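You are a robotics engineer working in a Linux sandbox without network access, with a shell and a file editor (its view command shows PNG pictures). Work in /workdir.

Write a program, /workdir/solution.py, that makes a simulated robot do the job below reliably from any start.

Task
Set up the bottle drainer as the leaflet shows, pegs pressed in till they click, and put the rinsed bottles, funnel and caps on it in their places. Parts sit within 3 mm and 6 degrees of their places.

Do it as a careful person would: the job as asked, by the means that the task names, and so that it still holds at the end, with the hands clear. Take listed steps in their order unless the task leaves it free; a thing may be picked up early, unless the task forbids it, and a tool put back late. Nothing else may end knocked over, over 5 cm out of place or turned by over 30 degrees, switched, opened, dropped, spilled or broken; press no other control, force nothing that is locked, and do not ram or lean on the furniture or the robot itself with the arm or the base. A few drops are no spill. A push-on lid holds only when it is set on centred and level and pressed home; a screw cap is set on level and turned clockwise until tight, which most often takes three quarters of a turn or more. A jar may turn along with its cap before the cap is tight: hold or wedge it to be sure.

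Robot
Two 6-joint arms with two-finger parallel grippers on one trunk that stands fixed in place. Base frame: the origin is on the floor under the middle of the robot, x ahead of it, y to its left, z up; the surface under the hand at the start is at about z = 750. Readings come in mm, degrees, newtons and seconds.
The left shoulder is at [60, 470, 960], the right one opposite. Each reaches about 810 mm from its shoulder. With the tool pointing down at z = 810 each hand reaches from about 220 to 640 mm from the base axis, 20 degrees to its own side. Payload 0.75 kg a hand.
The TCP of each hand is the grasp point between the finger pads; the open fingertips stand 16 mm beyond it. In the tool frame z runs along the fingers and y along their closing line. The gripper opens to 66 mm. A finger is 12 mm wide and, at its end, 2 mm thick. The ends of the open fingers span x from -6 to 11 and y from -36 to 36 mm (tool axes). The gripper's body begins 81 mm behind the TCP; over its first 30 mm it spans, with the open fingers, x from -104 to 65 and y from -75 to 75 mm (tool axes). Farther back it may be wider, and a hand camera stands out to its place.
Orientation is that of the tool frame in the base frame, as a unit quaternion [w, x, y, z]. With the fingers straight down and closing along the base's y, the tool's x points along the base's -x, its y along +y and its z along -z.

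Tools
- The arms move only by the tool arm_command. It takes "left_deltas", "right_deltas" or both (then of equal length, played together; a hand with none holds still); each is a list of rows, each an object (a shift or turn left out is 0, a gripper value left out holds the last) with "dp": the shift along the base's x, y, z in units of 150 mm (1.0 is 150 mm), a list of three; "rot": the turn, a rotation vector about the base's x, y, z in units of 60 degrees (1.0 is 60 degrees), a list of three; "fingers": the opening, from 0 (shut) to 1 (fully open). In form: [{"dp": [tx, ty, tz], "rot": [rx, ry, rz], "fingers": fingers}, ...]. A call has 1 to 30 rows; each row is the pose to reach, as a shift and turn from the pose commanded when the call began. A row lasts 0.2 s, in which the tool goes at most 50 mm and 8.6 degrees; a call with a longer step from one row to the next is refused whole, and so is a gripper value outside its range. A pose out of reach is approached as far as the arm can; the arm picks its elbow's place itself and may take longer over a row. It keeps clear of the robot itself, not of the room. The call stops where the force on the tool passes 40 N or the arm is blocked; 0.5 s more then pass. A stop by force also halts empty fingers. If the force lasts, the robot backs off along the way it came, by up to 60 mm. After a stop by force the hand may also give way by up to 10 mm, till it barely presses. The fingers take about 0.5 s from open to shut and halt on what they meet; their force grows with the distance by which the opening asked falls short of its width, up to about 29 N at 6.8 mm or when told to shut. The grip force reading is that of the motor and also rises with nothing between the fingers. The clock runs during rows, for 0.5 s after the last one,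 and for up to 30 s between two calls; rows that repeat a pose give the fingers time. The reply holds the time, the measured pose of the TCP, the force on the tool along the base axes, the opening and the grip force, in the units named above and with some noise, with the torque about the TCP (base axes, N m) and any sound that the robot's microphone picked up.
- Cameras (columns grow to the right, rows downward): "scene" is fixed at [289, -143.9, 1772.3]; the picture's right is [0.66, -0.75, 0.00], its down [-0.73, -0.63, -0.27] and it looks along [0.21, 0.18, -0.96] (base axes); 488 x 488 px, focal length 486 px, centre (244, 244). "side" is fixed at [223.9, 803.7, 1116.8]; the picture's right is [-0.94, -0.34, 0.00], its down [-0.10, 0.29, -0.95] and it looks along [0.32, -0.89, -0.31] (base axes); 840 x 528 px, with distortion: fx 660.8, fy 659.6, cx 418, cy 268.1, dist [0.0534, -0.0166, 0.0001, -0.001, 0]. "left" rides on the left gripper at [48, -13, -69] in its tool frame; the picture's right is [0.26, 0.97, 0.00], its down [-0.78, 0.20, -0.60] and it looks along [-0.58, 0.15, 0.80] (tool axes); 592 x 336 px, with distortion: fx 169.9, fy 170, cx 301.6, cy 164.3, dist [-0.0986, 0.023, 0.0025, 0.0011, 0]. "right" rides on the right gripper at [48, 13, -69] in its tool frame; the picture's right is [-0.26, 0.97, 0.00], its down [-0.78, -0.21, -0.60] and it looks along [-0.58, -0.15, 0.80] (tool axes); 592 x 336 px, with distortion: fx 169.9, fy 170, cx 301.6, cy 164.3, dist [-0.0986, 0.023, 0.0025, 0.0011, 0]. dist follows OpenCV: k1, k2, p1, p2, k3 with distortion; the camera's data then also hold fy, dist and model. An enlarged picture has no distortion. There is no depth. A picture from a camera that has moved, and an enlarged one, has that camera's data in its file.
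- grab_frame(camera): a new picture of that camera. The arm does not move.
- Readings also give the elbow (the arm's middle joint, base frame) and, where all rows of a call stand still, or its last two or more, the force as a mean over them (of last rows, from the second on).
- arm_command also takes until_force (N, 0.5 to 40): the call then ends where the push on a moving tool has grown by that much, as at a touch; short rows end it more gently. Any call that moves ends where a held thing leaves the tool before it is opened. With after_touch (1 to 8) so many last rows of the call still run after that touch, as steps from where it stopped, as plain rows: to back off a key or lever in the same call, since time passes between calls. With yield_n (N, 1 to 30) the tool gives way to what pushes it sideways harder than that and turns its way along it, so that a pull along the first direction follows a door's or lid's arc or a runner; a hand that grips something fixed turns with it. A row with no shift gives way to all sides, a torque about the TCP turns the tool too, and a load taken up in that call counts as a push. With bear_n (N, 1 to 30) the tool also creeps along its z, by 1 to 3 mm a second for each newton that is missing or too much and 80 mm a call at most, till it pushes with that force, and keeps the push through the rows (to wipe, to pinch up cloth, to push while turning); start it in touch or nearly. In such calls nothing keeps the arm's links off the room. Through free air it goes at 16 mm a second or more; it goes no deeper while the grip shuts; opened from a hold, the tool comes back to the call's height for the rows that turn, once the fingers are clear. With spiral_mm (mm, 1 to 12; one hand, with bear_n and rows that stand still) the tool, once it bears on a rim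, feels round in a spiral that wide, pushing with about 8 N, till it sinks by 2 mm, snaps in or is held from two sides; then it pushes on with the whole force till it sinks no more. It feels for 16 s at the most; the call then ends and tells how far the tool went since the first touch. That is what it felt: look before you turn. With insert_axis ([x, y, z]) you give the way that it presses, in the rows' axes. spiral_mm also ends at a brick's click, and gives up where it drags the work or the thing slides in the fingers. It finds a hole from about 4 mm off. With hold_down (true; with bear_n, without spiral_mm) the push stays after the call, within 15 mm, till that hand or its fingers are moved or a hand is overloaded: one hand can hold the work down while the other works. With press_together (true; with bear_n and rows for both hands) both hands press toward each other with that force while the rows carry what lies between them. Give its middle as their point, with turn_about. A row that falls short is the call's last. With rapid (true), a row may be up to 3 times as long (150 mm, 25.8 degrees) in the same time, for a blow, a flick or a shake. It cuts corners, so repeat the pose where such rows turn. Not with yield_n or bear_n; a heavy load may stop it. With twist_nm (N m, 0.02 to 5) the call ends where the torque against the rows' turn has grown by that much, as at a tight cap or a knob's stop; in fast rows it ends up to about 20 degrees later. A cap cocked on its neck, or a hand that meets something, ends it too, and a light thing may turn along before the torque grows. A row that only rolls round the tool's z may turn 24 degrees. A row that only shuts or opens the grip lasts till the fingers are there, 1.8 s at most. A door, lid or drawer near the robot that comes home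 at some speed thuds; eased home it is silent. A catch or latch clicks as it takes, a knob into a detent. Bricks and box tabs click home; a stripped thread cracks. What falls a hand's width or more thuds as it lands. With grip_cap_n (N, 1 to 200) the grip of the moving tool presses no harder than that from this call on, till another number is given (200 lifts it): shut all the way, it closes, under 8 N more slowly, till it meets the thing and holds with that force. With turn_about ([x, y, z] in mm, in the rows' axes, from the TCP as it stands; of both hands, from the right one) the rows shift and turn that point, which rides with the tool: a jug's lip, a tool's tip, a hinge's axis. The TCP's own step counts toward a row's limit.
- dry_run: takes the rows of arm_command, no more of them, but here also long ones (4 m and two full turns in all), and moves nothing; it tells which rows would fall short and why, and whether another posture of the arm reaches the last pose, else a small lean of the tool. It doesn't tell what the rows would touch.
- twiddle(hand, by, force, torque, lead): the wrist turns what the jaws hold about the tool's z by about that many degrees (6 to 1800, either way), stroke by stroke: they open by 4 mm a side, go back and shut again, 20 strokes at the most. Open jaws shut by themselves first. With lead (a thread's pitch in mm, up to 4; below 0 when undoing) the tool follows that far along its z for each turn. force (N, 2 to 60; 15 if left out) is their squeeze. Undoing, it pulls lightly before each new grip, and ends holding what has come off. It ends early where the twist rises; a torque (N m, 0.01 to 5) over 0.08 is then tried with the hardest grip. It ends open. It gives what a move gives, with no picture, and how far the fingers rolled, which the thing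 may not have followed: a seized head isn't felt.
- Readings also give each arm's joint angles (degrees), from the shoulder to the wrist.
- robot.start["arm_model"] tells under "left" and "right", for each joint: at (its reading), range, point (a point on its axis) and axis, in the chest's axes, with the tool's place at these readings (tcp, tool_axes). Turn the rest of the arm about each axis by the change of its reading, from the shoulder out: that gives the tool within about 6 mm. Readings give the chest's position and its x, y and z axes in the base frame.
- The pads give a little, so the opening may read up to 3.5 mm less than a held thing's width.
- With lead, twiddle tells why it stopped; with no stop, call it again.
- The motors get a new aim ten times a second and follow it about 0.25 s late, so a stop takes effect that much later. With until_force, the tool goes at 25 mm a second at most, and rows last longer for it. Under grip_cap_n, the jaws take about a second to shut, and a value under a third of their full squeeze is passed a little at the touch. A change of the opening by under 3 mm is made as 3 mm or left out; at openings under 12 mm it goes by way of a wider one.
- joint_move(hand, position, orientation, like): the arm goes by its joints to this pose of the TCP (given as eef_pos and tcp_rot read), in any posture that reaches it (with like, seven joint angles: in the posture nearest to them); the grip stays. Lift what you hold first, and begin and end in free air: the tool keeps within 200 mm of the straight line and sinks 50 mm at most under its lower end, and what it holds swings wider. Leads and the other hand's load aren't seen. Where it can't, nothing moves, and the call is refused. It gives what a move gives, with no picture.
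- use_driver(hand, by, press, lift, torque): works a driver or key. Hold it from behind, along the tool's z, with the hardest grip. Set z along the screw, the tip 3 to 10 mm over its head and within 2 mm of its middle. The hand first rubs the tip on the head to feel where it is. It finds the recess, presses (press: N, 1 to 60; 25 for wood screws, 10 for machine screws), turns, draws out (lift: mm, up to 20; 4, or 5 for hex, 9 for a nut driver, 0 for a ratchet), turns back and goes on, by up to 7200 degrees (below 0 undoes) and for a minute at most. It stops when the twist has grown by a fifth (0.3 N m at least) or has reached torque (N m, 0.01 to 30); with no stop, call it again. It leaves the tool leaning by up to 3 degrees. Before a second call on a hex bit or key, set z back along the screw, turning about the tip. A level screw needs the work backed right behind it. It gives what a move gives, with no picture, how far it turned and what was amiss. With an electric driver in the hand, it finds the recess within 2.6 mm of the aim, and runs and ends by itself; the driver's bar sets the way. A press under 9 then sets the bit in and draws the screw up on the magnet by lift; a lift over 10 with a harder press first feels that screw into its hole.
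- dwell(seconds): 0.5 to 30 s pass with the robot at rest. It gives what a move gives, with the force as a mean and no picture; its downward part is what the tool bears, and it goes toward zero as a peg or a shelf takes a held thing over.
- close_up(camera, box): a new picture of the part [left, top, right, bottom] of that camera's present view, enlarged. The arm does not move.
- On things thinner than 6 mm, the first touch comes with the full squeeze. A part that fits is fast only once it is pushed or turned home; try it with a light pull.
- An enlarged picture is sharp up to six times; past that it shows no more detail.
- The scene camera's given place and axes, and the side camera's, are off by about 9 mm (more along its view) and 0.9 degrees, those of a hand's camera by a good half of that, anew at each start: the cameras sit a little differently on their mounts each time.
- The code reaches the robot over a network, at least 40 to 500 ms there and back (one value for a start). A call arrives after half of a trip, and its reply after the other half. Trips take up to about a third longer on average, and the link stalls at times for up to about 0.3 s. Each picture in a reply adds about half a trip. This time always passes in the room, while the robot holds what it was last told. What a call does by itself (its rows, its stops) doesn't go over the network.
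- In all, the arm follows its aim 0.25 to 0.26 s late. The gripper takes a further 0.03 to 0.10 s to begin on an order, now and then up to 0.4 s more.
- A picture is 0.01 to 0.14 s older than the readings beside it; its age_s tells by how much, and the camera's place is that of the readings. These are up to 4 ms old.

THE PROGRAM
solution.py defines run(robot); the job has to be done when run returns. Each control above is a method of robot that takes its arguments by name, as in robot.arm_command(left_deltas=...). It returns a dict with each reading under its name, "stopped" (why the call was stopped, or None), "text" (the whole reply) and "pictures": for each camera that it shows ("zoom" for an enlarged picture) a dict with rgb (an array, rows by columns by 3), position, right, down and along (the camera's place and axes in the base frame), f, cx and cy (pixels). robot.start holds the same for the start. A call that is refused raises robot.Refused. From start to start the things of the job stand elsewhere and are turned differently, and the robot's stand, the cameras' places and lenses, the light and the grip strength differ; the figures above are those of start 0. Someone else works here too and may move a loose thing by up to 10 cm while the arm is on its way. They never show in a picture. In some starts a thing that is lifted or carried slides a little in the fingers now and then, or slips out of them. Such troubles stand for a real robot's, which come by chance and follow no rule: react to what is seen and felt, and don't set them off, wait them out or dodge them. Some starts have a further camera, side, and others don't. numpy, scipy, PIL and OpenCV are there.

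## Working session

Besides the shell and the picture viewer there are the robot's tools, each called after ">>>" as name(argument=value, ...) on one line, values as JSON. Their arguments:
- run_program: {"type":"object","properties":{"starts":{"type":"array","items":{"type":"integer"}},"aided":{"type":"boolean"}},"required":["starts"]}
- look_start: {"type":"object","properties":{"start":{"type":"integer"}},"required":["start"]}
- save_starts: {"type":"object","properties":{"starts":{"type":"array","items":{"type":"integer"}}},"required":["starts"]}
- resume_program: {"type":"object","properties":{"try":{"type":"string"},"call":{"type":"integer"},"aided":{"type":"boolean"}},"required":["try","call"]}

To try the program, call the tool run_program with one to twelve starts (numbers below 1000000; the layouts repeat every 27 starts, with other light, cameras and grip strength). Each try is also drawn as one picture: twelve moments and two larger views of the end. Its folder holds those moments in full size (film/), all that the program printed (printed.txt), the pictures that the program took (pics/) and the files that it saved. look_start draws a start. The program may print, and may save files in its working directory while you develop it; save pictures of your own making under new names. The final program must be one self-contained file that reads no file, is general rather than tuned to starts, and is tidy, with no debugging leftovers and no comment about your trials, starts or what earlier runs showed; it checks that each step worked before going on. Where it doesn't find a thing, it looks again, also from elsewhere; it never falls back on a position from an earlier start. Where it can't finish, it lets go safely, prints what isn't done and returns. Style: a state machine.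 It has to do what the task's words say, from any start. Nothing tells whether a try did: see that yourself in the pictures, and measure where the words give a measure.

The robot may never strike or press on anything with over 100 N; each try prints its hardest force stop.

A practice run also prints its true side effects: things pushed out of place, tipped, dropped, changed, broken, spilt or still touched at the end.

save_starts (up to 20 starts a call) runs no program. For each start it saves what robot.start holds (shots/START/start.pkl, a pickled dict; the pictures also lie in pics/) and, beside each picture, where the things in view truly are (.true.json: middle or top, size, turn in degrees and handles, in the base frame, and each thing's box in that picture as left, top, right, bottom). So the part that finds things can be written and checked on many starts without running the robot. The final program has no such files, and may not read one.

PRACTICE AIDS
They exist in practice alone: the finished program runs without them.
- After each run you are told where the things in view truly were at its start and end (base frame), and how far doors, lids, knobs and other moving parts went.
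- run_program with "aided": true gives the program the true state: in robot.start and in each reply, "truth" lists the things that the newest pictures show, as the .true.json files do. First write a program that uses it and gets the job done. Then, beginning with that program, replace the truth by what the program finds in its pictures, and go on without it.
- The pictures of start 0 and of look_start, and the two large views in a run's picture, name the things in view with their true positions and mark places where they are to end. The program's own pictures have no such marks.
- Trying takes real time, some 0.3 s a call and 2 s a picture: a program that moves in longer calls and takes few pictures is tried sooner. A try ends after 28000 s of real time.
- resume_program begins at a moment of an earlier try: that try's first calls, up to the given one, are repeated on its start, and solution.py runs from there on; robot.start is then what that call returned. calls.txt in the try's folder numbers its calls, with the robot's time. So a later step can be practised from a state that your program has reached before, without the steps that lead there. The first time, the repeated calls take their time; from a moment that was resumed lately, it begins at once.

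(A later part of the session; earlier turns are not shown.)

```bash
cd /workdir; ls; wc -l src/*.py dev/*.py
```

```text
dev
pics
runs
shots
solution.py
src
start0
v
   104 src/a_geometry.py
   181 src/b_shapes.py
   212 src/c_vision.py
   221 src/d_arm.py
   335 src/e_plan.py
   165 src/f_eyes.py
   328 src/g_job.py
     1 dev/all.py
    14 dev/an1.py
    32 dev/an2.py
    36 dev/an3.py
    23 dev/an4.py
    22 dev/an5.py
    19 dev/an6.py
    17 dev/an7.py
    11 dev/an8.py
    43 dev/an9.py
    37 dev/base0.py
    47 dev/bot.py
     9 dev/build.py
    70 dev/deck.py
    27 dev/exp1.py
    30 dev/exp2.py
    28 dev/exp3.py
    33 dev/exp4.py
    17 dev/exp5.py
    22 dev/fake.py
    65 dev/geo.py
   104 dev/hooks.py
    13 dev/lib.py
    37 dev/logv.py
    20 dev/sf1.py
    15 dev/sf2.py
    17 dev/sf3.py
    42 dev/shapefit.py
   109 dev/sim.py
    12 dev/t1.py
    10 dev/t2.py
    10 dev/t3.py
    14 dev/t4.py
    16 dev/t5.py
     8 dev/t6.py
    17 dev/t7.py
    15 dev/util.py
  2608 total
```

```bash
cd /workdir; cat src/g_job.py
```

```text
# ---------------------------------------------------------------- the job

DOWN = np.array([0, 0, -12.0])
MOST_TRIES, MOST_TROUBLES = 6, 40


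class Job:
    """The state machine. Each state is a method that returns the next one."""

    def __init__(self, robot):
        self.arms = self.right, self.left = Arm(robot, 'right'), Arm(robot, 'left')
        self.room = Room(leaflet())
        self.eyes = Eyes(robot, self.arms, self.room)
        self.thing = self.move = self.deck = None
        self.calibrated, self.troubles, self.reviews = False, 0, 0

    # ---- what the states have in common

    def other(self, arm):
        return self.left if arm is self.right else self.right

    def parking(self, arm):
        return arm.joints(shift(250, 590 * arm.side, 1090) @ aimed(0, 0))

    def way_to(self, arm, q, opening=None, ahead=()):
        """Waypoints to a posture; an idle hand makes room for it and for the postures ahead."""
        other = self.other(arm)
        if not np.isfinite(q).all():
            raise Trouble(f'the {arm.name} arm cannot reach there')
        path, spare = route(self.room, arm, q, other, opening)
        near = min(gap_between(arm.balls(posture), other.balls()) for posture in (q, *ahead))
        if (spare < 0 or near < 30) and not other.held and np.abs(other.q - self.parking(other)).max() > 5:
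            other.follow(route(self.room, other, self.parking(other), arm)[0] + [self.parking(other)])
            path, spare = route(self.room, arm, q, other, opening)
        if spare < -20:
            raise Trouble(f'there is no free way for the {arm.name} arm')
        arm.trim = np.zeros(6)
        return path

    def travel(self, arm, q, opening=None):
        if np.abs(q - arm.q).max() > 4:
            arm.follow(self.way_to(arm, q, opening) + [q], opening)

    def approach(self, arm, tool, goal, opening=None):
        """Travels to a pose and comes to rest there, ready to go on toward a goal."""
        path = self.way_to(arm, arm.joints(tool), opening, arm.joints(between(tool, goal, 2)))
        onward = at(goal) - at(tool)
        arm.settle(tool, 15 * onward / norm(onward), rounds=1, path=path, opening=opening)

    def station(self, worker, ways, points):
        """Puts the idle hand's camera where it sees some points from the side, clear of the working hand."""
        watcher = self.other(worker)
        for q in outposts(self.room, watcher, worker, ways, points)[:8]:
            if np.abs(q - watcher.q).max() < 4:
                return
            path, spare = route(self.room, watcher, q, worker, OPEN)
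            if spare >= 0:
                return watcher.follow(path + [q] * 3, OPEN)
        watcher.follow(route(self.room, watcher, self.parking(watcher), worker)[0] + [self.parking(watcher)])

    def grasp(self, move, guess, giver=None):
        """Looks at the thing from close by and closes the fingers on it."""
        arm, thing, eyes = move.arm, self.thing, self.eyes
        tool = guess @ move.grip
        self.approach(arm, tool @ shift(0, 0, -STANDOFF * (2 if giver else 1)), tool, roomy(thing.shape))
        if giver:
            arm.steer(tool @ shift(0, 0, -STANDOFF), 10)
        views = [eyes.look(hand.name, around(thing.shape, guess, 12)) for hand in (arm, giver) if hand]
        if giver:
            fit = eyes.fit(views, thing, guess, np.add(IN_HAND, 1), giver.tool())
        else:
            fit = eyes.fit(views, thing, guess, RESTING)
            fit = fit if fit.support > .6 else eyes.fit(views, thing, guess, LEANING, reach=9)
        if fit.support < .5:
            raise Trouble(f'the {thing.name} is not where it was')
        tool = fit.pose @ move.grip
        arm.settle(tool @ shift(0, 0, -30), 15 * tool[:3, Z], within=1.5, rounds=2)
        arm.steer(tool)
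        arm.fingers(0)
        if not arm.holds(thing.shape):
            raise Trouble(f'the fingers did not close on the {thing.name}')
        arm.held, arm.grip = thing, inv(arm.tool()) @ fit.pose
        arm.grip[Y, 3] -= at(arm.grip @ shift(0, 0, at(move.grip @ shift(1.5, 0, 6))[Z]))[Y]

    def release(self, arm, distance=STANDOFF):
        arm.fingers(loose(arm.held.shape), rows=2)
        arm.held = None
        arm.glide(-distance * arm.tool()[:3, Z])

    def measure(self):
        """Finds where the deck is and how the thing sits in the fingers."""
        arm, thing = self.move.arm, self.thing
        if not arm.holds(thing.shape):
            raise Trouble(f'the {thing.name} has left the fingers')
        self.deck, fit = self.eyes.compare(arm, self.other(arm), thing, arm.tool() @ arm.grip, IN_HAND, arm.tool())
        if fit.support < .4:
            raise Trouble(f'the {thing.name} is not to be made out in the fingers')
        slide = norm(carry(fit.pose, thing.shape.corners) - carry(arm.tool() @ arm.grip, thing.shape.corners)).max()
        arm.grip = inv(arm.tool()) @ fit.pose
        return slide

    def over_place(self, height):
        """The tool's pose with the held thing at some height over its place."""
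        place, grip = self.deck @ self.thing.place, inv(self.move.arm.grip)
        turns = self.thing.shape.turns
        turn = turns[np.argmin(norm(untwist(turns @ grip @ inv(self.move.grip))[:, 3:]))]
        return shift(0, 0, height) @ place @ turn @ grip

    def offset(self):
        """Where the held thing is, from its place."""
        arm = self.move.arm
        return at(inv(self.deck @ self.thing.place) @ arm.tool() @ arm.grip)

    # ---- the states

    def start(self):
        for arm in self.arms:
            arm.rest_at(arm.q - [0, 12, 0, 0, 0, 0])
            arm.follow([self.parking(arm) - [0, 12, 0, 0, 0, 0], self.parking(arm)], OPEN)
        return self.survey

    def survey(self):
        """Finds the drainer, the trays and the parts in the scene camera's pictures."""
        if self.room.deck is not None:
            for arm in self.arms:
                self.travel(arm, self.parking(arm))
        self.eyes.find_drainer()
        self.eyes.find_parts()
        return self.choose if self.calibrated else self.calibrate

    def calibrate(self):
        """Each hand's camera looks at the deck from several postures, which shows its arm's errors."""
        eyes, room, sightings, deck = self.eyes, self.room, [], self.room.deck
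        for arm in self.arms:
            q, _ = lookouts(room, arm, at(deck), (230, 290, 360), 42)
            count = 0
            for posture in telling_postures(arm, q, deck, 6):
                arm.follow(self.way_to(arm, posture) + [posture] * 3, OPEN)
                doubt = 18 if count > 1 else 45
                view = eyes.look(arm.name, around(DRAINER, deck, doubt))
                fit = eyes.search_deck(view, at(deck), (doubt + 10,) * 2, yaw(deck) + np.arange(-8, 9, 4),
                                       [20, 20, 15, 4, 4, 5])
                if fit.support > .6:
                    doubts = inv(fit.information) + np.diag([.3, .3, .3, .05, .05, .05]) ** 2
                    sightings.append((arm, arm.q, inv(view.pose) @ fit.pose, np.linalg.cholesky(inv(doubts)).T))
                    deck, misses = fit_errors(self.arms, sightings, deck)
                    count += 1
            if count < 4 or (misses > 4).sum() > 1:
                raise Trouble(f'the {arm.name} camera did not see the drainer well')
            if arm is self.right:
                self.travel(arm, self.parking(arm))
        correction = deck @ inv(room.deck)
        eyes.scene = correction @ eyes.scene
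        room.move(correction)
        self.calibrated = True
        return self.draw_near if room.deck[X, 3] > 550 else self.choose

    def draw_near(self):
        """Pulls a drainer that stands at the end of the arms' reach a little nearer, by its front wall."""
        arm, room = self.right, self.room
        tilts, rolls = grid([15, 22, 30, 38, 45], [0, 180]).T
        tools = shift(np.outer(8.5 * np.sin(np.radians(tilts)) - 5.5, [0, 0, 1])) @ aimed(90, tilts, rolls)
        tools = room.deck @ shift(-93, 0, 0) @ tools @ shift(-1.5, 0, -16)
        tool = tools[np.argmin(strain(arm.joints(shift(0, 0, LIFT) @ tools)) + tilts / 100)]
        self.approach(arm, shift(0, 0, LIFT) @ tool, tool, 26)
        arm.settle(shift(0, 0, LIFT) @ tool, DOWN, within=1.2)
        arm.steer(tool)
        arm.fingers(0)
        arm.glide(-44 * room.deck[:3, X], pace=4)
        arm.ease()
        arm.fingers(26)
        arm.glide([0, 0, LIFT])
        return self.survey

    def choose(self):
        """Goes on with the first part of the leaflet that is not in its place."""
        for arm in self.arms:
            if arm.held:
                self.thing, self.move = arm.held, Move(0, arm, inv(arm.grip))
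                return self.align if arm.held.tries < MOST_TRIES else self.put_back
        due = [thing for thing in self.room.things if not thing.done and thing.tries < MOST_TRIES
               and (thing.base is None or thing.base.done)]
        self.thing = due[0] if due else None
        if self.thing is None:
            return self.review
        if self.thing.seat is None:
            self.room.allot(self.thing)
        return self.fetch

    def fetch(self):
        thing, room = self.thing, self.room
        if room.pose(thing) is None:
            raise Trouble(f'the {thing.name} is not to be seen')
        self.move, passing = room.fetching(self.arms, thing)
        arm, lift = self.move.arm, LIFT if thing.seat is None else hover_height(thing) + 8
        self.grasp(self.move, room.pose(thing))
        thing.home, thing.pose, thing.seat, thing.slot = arm.tool() @ arm.grip, None, None, None
        arm.glide([0, 0, lift])
        if not passing:
            return self.align
        return self.relay if thing.shape is FUNNEL else self.hand_over

    def hand_over(self):
        """One hand gives the thing to the other in the air."""
        thing, giver = self.thing, self.move.arm
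        first = Move(0, giver, inv(giver.grip))
        finals = self.room.final_grips(self.other(giver), thing)
        pose, second = self.room.meeting(thing, first, second_grips(thing.shape, first, finals)[:6] if finals else [])
        q = giver.joints(pose @ first.grip)
        giver.follow(self.way_to(giver, q) + [q] * 3)
        self.grasp(second, giver.tool() @ giver.grip, giver)
        self.move = second
        self.release(giver, 2 * STANDOFF)
        return self.align

    def relay(self):
        """One hand leaves the thing on the table for the other."""
        arm = self.move.arm
        self.put_down(self.room.relay(self.thing, Move(0, arm, inv(arm.grip)),
                                      self.room.final_grips(self.other(arm), self.thing)))
        return self.fetch

    def put_down(self, tool):
        arm = self.move.arm
        self.approach(arm, shift(0, 0, LIFT) @ tool, tool)
        arm.settle(shift(0, 0, LIFT) @ tool, DOWN, within=1.2)
        arm.steer(tool)
        self.thing.pose = arm.tool() @ arm.grip
        self.release(arm)

    def put_back(self):
        """Returns a thing that cannot be set to where it came from."""
        arm, thing = self.move.arm, self.thing
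        move = self.room.takes(arm, thing, inv(arm.grip)[None], thing.home)[0]
        self.put_down(thing.home @ move.grip)
        return self.choose

    def align(self):
        """Brings the held thing to rest straight over its place."""
        arm, thing, room = self.move.arm, self.thing, self.room
        self.move, self.deck, hover = room.sets(arm, thing, inv(arm.grip)[None])[0], room.deck, hover_height(thing)
        if not np.isfinite(self.move.cost):
            return self.relay if thing.shape is FUNNEL else self.hand_over
        ways = np.array([self.over_place(height) for height in (hover + 12, hover / 2, 0)])
        self.approach(arm, ways[0], ways[-1])
        self.station(arm, ways, carry(room.deck @ thing.place, np.outer([hover - 10, hover + 10, hover + 30], [0, 0, 1])))
        self.measure()
        for _ in range(4):
            arm.settle(self.over_place(hover), DOWN, within=.7)
            if self.measure() < 2.5 and norm(self.offset()[:2]) < 1.3:
                return self.press if thing.shape.kind in ('peg', 'rail') else self.lower
        raise Trouble(f'the {thing.name} does not come to rest over its place')

    def press(self):
        """Presses a peg or the rail home, till it is heard to snap in."""
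        arm, thing = self.move.arm, self.thing
        arm.sounds, point = '', at(self.deck @ thing.place)
        aims = arm.aim + arm.line(arm.tool(), self.over_place(4), 3) - arm.q
        arm.push(np.r_[aims, aims[[-1] * 3]], point, [0] * len(aims) + [2, 4, 4])
        entered = self.offset()[Z] < (9.5 if thing.shape.kind == 'peg' else 5.5)
        for forces in ([6, 8, 10, 12, 12], [14, 16, 16], [18, 20, 22, 22]) if entered else ():
            if 'snap' not in arm.sounds:
                arm.push(aims[-1], point, forces)
        arm.ease()
        if 'snap' not in arm.sounds:
            arm.glide([0, 0, LIFT])
            raise Trouble(f'the {thing.name} did not snap in')
        thing.seat, thing.done = thing.place, True
        self.release(arm)
        return self.choose

    def lower(self):
        """Lets a bottle, the funnel or a cap down onto its peg or stud."""
        arm, thing, end = self.move.arm, self.thing, self.move.drop + .5
        for height in (hover_height(thing) - 35, end + 40, end + 10, end + 4, end):
            if end <= height < self.offset()[Z] - 2:
                arm.steer(self.over_place(height))
        if self.offset()[Z] > end + 6:
            arm.glide([0, 0, hover_height(thing) + 10 - self.offset()[Z]])
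            raise Trouble(f'the {thing.name} did not go down into its place')
        thing.seat = thing.place @ level(inv(self.deck @ thing.place) @ arm.tool() @ arm.grip, 0)
        self.release(arm)
        return self.check

    def check(self):
        """Looks at how the thing sits, now that it is let go."""
        arm, thing = self.move.arm, self.thing
        deck, fit = self.eyes.compare(arm, self.other(arm), thing, self.room.pose(thing), SEATED)
        if fit.support < .3:
            thing.seat = None
            raise Trouble(f'the {thing.name} is not in its place')
        thing.seat = inv(deck) @ fit.pose
        thing.done = all(np.less(thing.miss(), (3, 5)))
        thing.tries += not thing.done
        return self.choose

    def review(self):
        return self.finish

    def recover(self):
        """After a step that failed: frees the hands, then looks at everything anew."""
        self.troubles += 1
        if self.thing:
            self.thing.tries += 1
        for arm in self.arms:
            if arm.held and not arm.holds(arm.held.shape):
                arm.held = None
            if not arm.held and arm.opening < OPEN - 3:
                arm.fingers(min(OPEN, arm.opening + 16))
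                arm.glide(-STANDOFF * arm.tool()[:3, Z])
        return self.survey if self.troubles < MOST_TROUBLES else self.finish

    def finish(self):
        for arm in self.arms:
            self.travel(arm, self.parking(arm))
        undone = [thing.name for thing in self.room.things if not thing.done]
        print('Not done: ' + ', '.join(undone) if undone else 'The drainer is set up and loaded.')


def run(robot):
    job = Job(robot)
    state = job.start
    while state:
        try:
            state = state()
        except (Trouble, robot.Refused) as trouble:
            print(f'{state.__name__}: {trouble}')
            state = job.recover if job.troubles < MOST_TROUBLES + 3 else None
```

```bash
cd /workdir; cat src/d_arm.py
```

```text
# ---------------------------------------------------------------- the arms

LIMITS = np.array([[-160, 160], [-95, 65], [40, 160], [-166, 166], [14, 120], [-166, 166]], float)
STIFFNESS = np.array([1.2, 3.3, 4.5, .8, .8, .5])     # N m per degree
DEAD_BAND = np.array([.2, 1.0, .4, .35, .35, .35])    # by how much a joint trails its command
RUN_UP = np.array([1.2, 3.5, 1.5, 1.5, 1.5, 1.5])     # from how far a joint comes to rest repeatably
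ARM_FREEDOM = np.array([1, 1, 1, 2, 2, 4, 6, 6, 6, .7, .7, .7, 1.5, 1.5, 1.5])
OPEN = 66.0


def links(q):
    """Frames of the six joints and of the tool, from the shoulder."""
    q = np.moveaxis(np.asarray(q, float), -1, 0)
    frames = [spin(Z, q[0])]
    for step in (spin(Y, q[1]), shift(59.55, 0, 300) @ spin(Y, q[2]), shift(0, 0, 300) @ spin(Z, q[3]),
                 spin(Y, q[4]), spin(Z, q[5]), shift(0, 0, 199.74)):
        frames.append(frames[-1] @ step)
    return frames


def angles(tool):
    """Joint angles for a tool pose from the shoulder: elbow up, wrist bent forward. NaN if out of reach."""
    wrist = at(tool) - 199.74 * tool[..., :3, Z]
    upper, offset = np.hypot(59.55, 300), np.arctan2(59.55, 300)
    cosine = (norm(wrist) ** 2 - upper ** 2 - 300 ** 2) / (600 * upper)
    bend = np.arccos(np.where(np.abs(cosine) < 1, cosine, np.nan))
    lean = np.arctan2(norm(wrist[..., :2]), wrist[..., Z]) - np.arctan2(300 * np.sin(bend), upper + 300 * cosine)
    q = np.degrees([np.arctan2(wrist[..., Y], wrist[..., X]), lean - offset, bend + offset])
    m = spin(Y, -q[1] - q[2]) @ spin(Z, -q[0]) @ tool
    hand = np.degrees([np.arctan2(m[..., Y, Z], m[..., X, Z]), np.arccos(np.clip(m[..., Z, Z], -1, 1)),
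                       np.arctan2(m[..., Z, Y], -m[..., Z, X])])
    return np.moveaxis(np.concatenate([q, hand]), 0, -1)


def torques(q, point, force, joints=6):
    """Joint torques in N m from a force at a point, which is given from the shoulder."""
    frames = links(q)
    return np.array([np.cross(point - at(frame), force) @ frame[:3, axis] / 1000 * (k < joints)
                     for k, (frame, axis) in enumerate(zip(frames, (Z, Y, Y, Z, Y, Z)))])


def sag(q):
    """By how much the joints give under the arm's weight."""
    frames = links(q)
    loads = ((at(frames[2]), 6.5, 2), (at(frames[3]), 5.5, 3), (carry(frames[6], [[-5, 0, -90]])[0], 6.5, 6))
    torque = sum(torques(q, point, [0, 0, -weight], joints) for point, weight, joints in loads)
    return torque * [0, .29, 0, 1.2, .6, 0] + [0, -1.1, .2, 0, .5, 0]


def hand_balls(side, opening):
    """The gripper as balls (x, y, z, radius) in the tool frame."""
    balls = []
    for z in (14.5, 12, 9, 5, 0, -6, -13, -22, -33, -45, -57):
        low, high, thick = (np.interp(-z, [-16, 0, 45, 60], values) for values in
                            ([-4, -8, -26, -23], [7, 11, 26, 23], [2, 8, 27, 22]))
        radius = thick / 2
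        for x in np.linspace(low + radius, high - radius, int((high - low) / thick) + 1):
            balls += [(x, way * (opening / 2 + radius), z, radius) for way in (1, -1)]
    balls += list(grid([-32, -10, 12], np.linspace(-63, 63, 8), [-81], [14]))
    balls += [(52, -13 * side, -78, 15), (32, -8 * side, -83, 9), (-100, 0, -112, 27), (-68, 0, -122, 18),
              (-45, 0, -120, 18), (-8, 0, -115, 33), (0, 0, -150, 30), (0, 0, -180, 36), (0, 0, -205, 36)]
    return np.array(balls, float)


def carry_balls(pose, balls):
    centres = carry(pose, balls[:, :3])
    return np.concatenate([centres, np.broadcast_to(balls[:, 3:], centres.shape[:-1] + (1,))], -1)


class Arm:
    """One arm. Joint angles are as they are read; poses are the true ones, after calibration."""

    def __init__(self, robot, name):
        self.robot, self.name, self.side = robot, name, 1 if name == 'left' else -1
        self.shoulder = shift(60, 470 * self.side, 960)
        self.errors = np.zeros(15)      # of the joints (6), the camera's mount (6) and the base (3)
        self.sounds = ''
        self.read(robot.start)
        self.mount = inv(self.shoulder @ links(self.q)[-1]) @ camera_pose(robot.start['pictures'][name])
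        self.mount[:3, 3] = 47.7, -12.65 * self.side, -69.3
        self.aim, self.way, self.trim = self.q.copy(), np.zeros(6), np.zeros(6)
        self.held = self.grip = None    # the thing in the fingers and its pose in the tool frame

    def read(self, reply):
        self.reply = reply
        self.sounds += ' '.join(line for line in reply['text'].splitlines() if line.startswith('heard'))
        self.opening = reply[self.name + '_opening']
        q = np.array(reply[self.name + '_joint angles'])[[0, 1, 3, 4, 5, 6]]
        q[[0, 3, 5]] *= -self.side
        tool = shift(reply[self.name + '_eef_pos'])
        tool[:3, :3] = Rotation.from_quat(np.roll(reply[self.name + '_tcp_rot'], -1)).as_matrix()
        poses = self.shoulder @ links(q + np.r_[np.zeros((1, 6)), .01 * np.eye(6)])[-1]
        misses = change(poses, tool) / [.1, .1, .1, .06, .06, .06]
        slope = (misses[0] - misses[1:]) / .01
        self.q = q + np.linalg.solve(slope @ slope.T + np.eye(6) / .06 ** 2, slope @ misses[0])

    def frames(self, q, errors=None):
        errors = self.errors if errors is None else errors
        return [shift(errors[12:]) @ self.shoulder @ frame for frame in links(q + errors[:6])]

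    def tool(self, q=None):
        return self.frames(self.q if q is None else q)[-1]

    def camera(self, q=None, errors=None):
        errors = self.errors if errors is None else errors
        return self.frames(self.q if q is None else q, errors)[-1] @ self.mount @ twist(errors[6:12])

    def joints(self, tool):
        return angles(inv(shift(self.errors[12:]) @ self.shoulder) @ tool) - self.errors[:6]

    def balls(self, q=None, opening=None, load=True):
        """The hand, what it holds and the forearm as balls in the world."""
        frames = self.frames(self.q if q is None else q)
        hand = hand_balls(self.side, self.opening if opening is None else opening)
        if load and self.held:
            hand = np.r_[hand, carry_balls(self.grip, self.held.shape.balls)]
        forearm = grid([0], [0], np.arange(-300, -20, 45), [34])
        return np.concatenate([carry_balls(frames[-1], hand), carry_balls(frames[3], forearm)], -2)

    def send(self, path, opening=None, **options):
        """Commands a list of joint angles, in as many rows as they need."""
        rows = [self.aim]
        for q in path:
            for count in range(1, 200):
                part = np.linspace(rows[-1], q, count + 1)
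                poses = links(part)[-1]
                steps = change(poses[:-1], poses[1:])
                if norm(steps[:, :3]).max() < 48 and norm(steps[:, 3:]).max() < 8.3:
                    break
            rows += list(part[1:])
        grip = {} if opening is None else {'fingers': float(np.clip(opening / OPEN, 0, 1))}
        while len(rows) > 1:
            poses = links(rows[:31])[-1]
            steps = change(poses[0], poses[1:])
            count = int(np.cumprod(norm(steps[:, 3:]) < 168).sum())
            deltas = [dict(grip, dp=list(step[:3] / 150), rot=list(step[3:] / 60)) for step in steps[:count]]
            self.read(self.robot.arm_command(**{self.name + '_deltas': deltas}, **options))
            rows = rows[count:]
            self.aim = rows[0]
            stopped = self.reply['stopped']
            if stopped:
                self.rest_at(self.q - sag(self.q))
                raise Trouble(f'the {self.name} arm was stopped: {stopped}')

    def rest_at(self, q):
        """Gives the arm an absolute aim, since a stopped call leaves the last one unknown."""
        tool = self.shoulder @ links(q)[-1]
        like = np.insert(q * [-self.side, 1, 1, -self.side, 1, -self.side], 2, 0)
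        turn = np.roll(Rotation.from_matrix(tool[:3, :3]).as_quat(), 1)
        self.aim, self.way = q.copy(), np.zeros(6)
        try:
            self.read(self.robot.joint_move(hand=self.name, position=list(at(tool)), orientation=list(turn),
                                            like=list(like)))
        except self.robot.Refused:
            self.aim = self.q.copy()

    def command(self, q):
        return q - sag(q) + DEAD_BAND * self.way - self.trim

    def follow(self, path, opening=None):
        """Takes the joints along a path, making up for sag and dead bands."""
        commands, last = [], self.aim + sag(self.q) - DEAD_BAND * self.way + self.trim
        for q in path:
            self.way = np.clip(self.way + (q - last) / .15, -1, 1)
            commands.append(self.command(q))
            last = q
        self.send(commands, opening)

    def line(self, start, goal, pace):
        """Joint angles along a straight line of the tool, pace mm apart."""
        path = self.joints(between(start, goal, int(norm(at(goal) - at(start)) / pace) + 1))
        if not np.isfinite(path).all() or np.abs(np.diff(np.r_[[self.q], path], axis=0)).max() > 45:
            raise Trouble(f'the {self.name} arm cannot go straight there')
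        return path

    def glide(self, offset, pace=8.0):
        """Shifts the tool along a straight line."""
        self.follow(self.line(self.tool(), shift(offset) @ self.tool(), pace))

    def steer(self, tool, pace=6.0):
        """Goes straight on to a pose, and notes by how much the joints miss it."""
        path = self.line(self.tool(), tool, pace)
        self.follow(np.r_[path, path[-1:]])
        self.trim = self.trim + .85 * np.clip(self.q - path[-1], -1, 1)

    def settle(self, tool, onward, within=.8, rounds=3, path=(), opening=None):
        """Brings the tool to rest at a pose, each joint arriving the way that it has to go on."""
        q, ahead = self.joints(tool), self.joints(shift(onward) @ tool)
        if not np.isfinite(q + ahead).all():
            raise Trouble(f'the {self.name} arm cannot reach there')
        way = np.where(np.abs(ahead - q) > .1, np.sign(ahead - q), 1.0)
        back = -way * RUN_UP
        away = at(self.tool(q + back + 2 * DEAD_BAND * way)) - at(tool)
        back += (q - ahead) * max(0, (away @ onward / norm(onward) + 3) / norm(onward))
        for _ in range(rounds):
            self.way = way
            aim = self.command(q)
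            path = [waypoint - sag(waypoint) for waypoint in path]
            self.send(path + [aim + back * k / 6 for k in (6, 6, 5, 4, 3, 2, 1, 0, 0)], opening)
            self.trim = self.trim + .9 * np.clip(self.q - q, -1.5, 1.5)
            path = ()
            if norm(at(self.tool()) - at(tool)) < within:
                break

    def push(self, aims, point, forces):
        """Commands joint angles together with the deflections that press down at a point."""
        per_newton = torques(self.q + self.errors[:6], point - at(self.shoulder), [0, 0, -1]) / STIFFNESS
        self.send(aims + np.outer(forces, per_newton))

    def ease(self):
        """Stops pressing."""
        self.way, self.trim = np.zeros(6), np.zeros(6)
        self.send(np.linspace(self.aim, self.command(self.q), 4)[1:])

    def fingers(self, opening, rows=1):
        self.send([self.aim] * rows, opening)

    def holds(self, shape):
        return shape.width - 6 < self.opening < shape.width + 3
```

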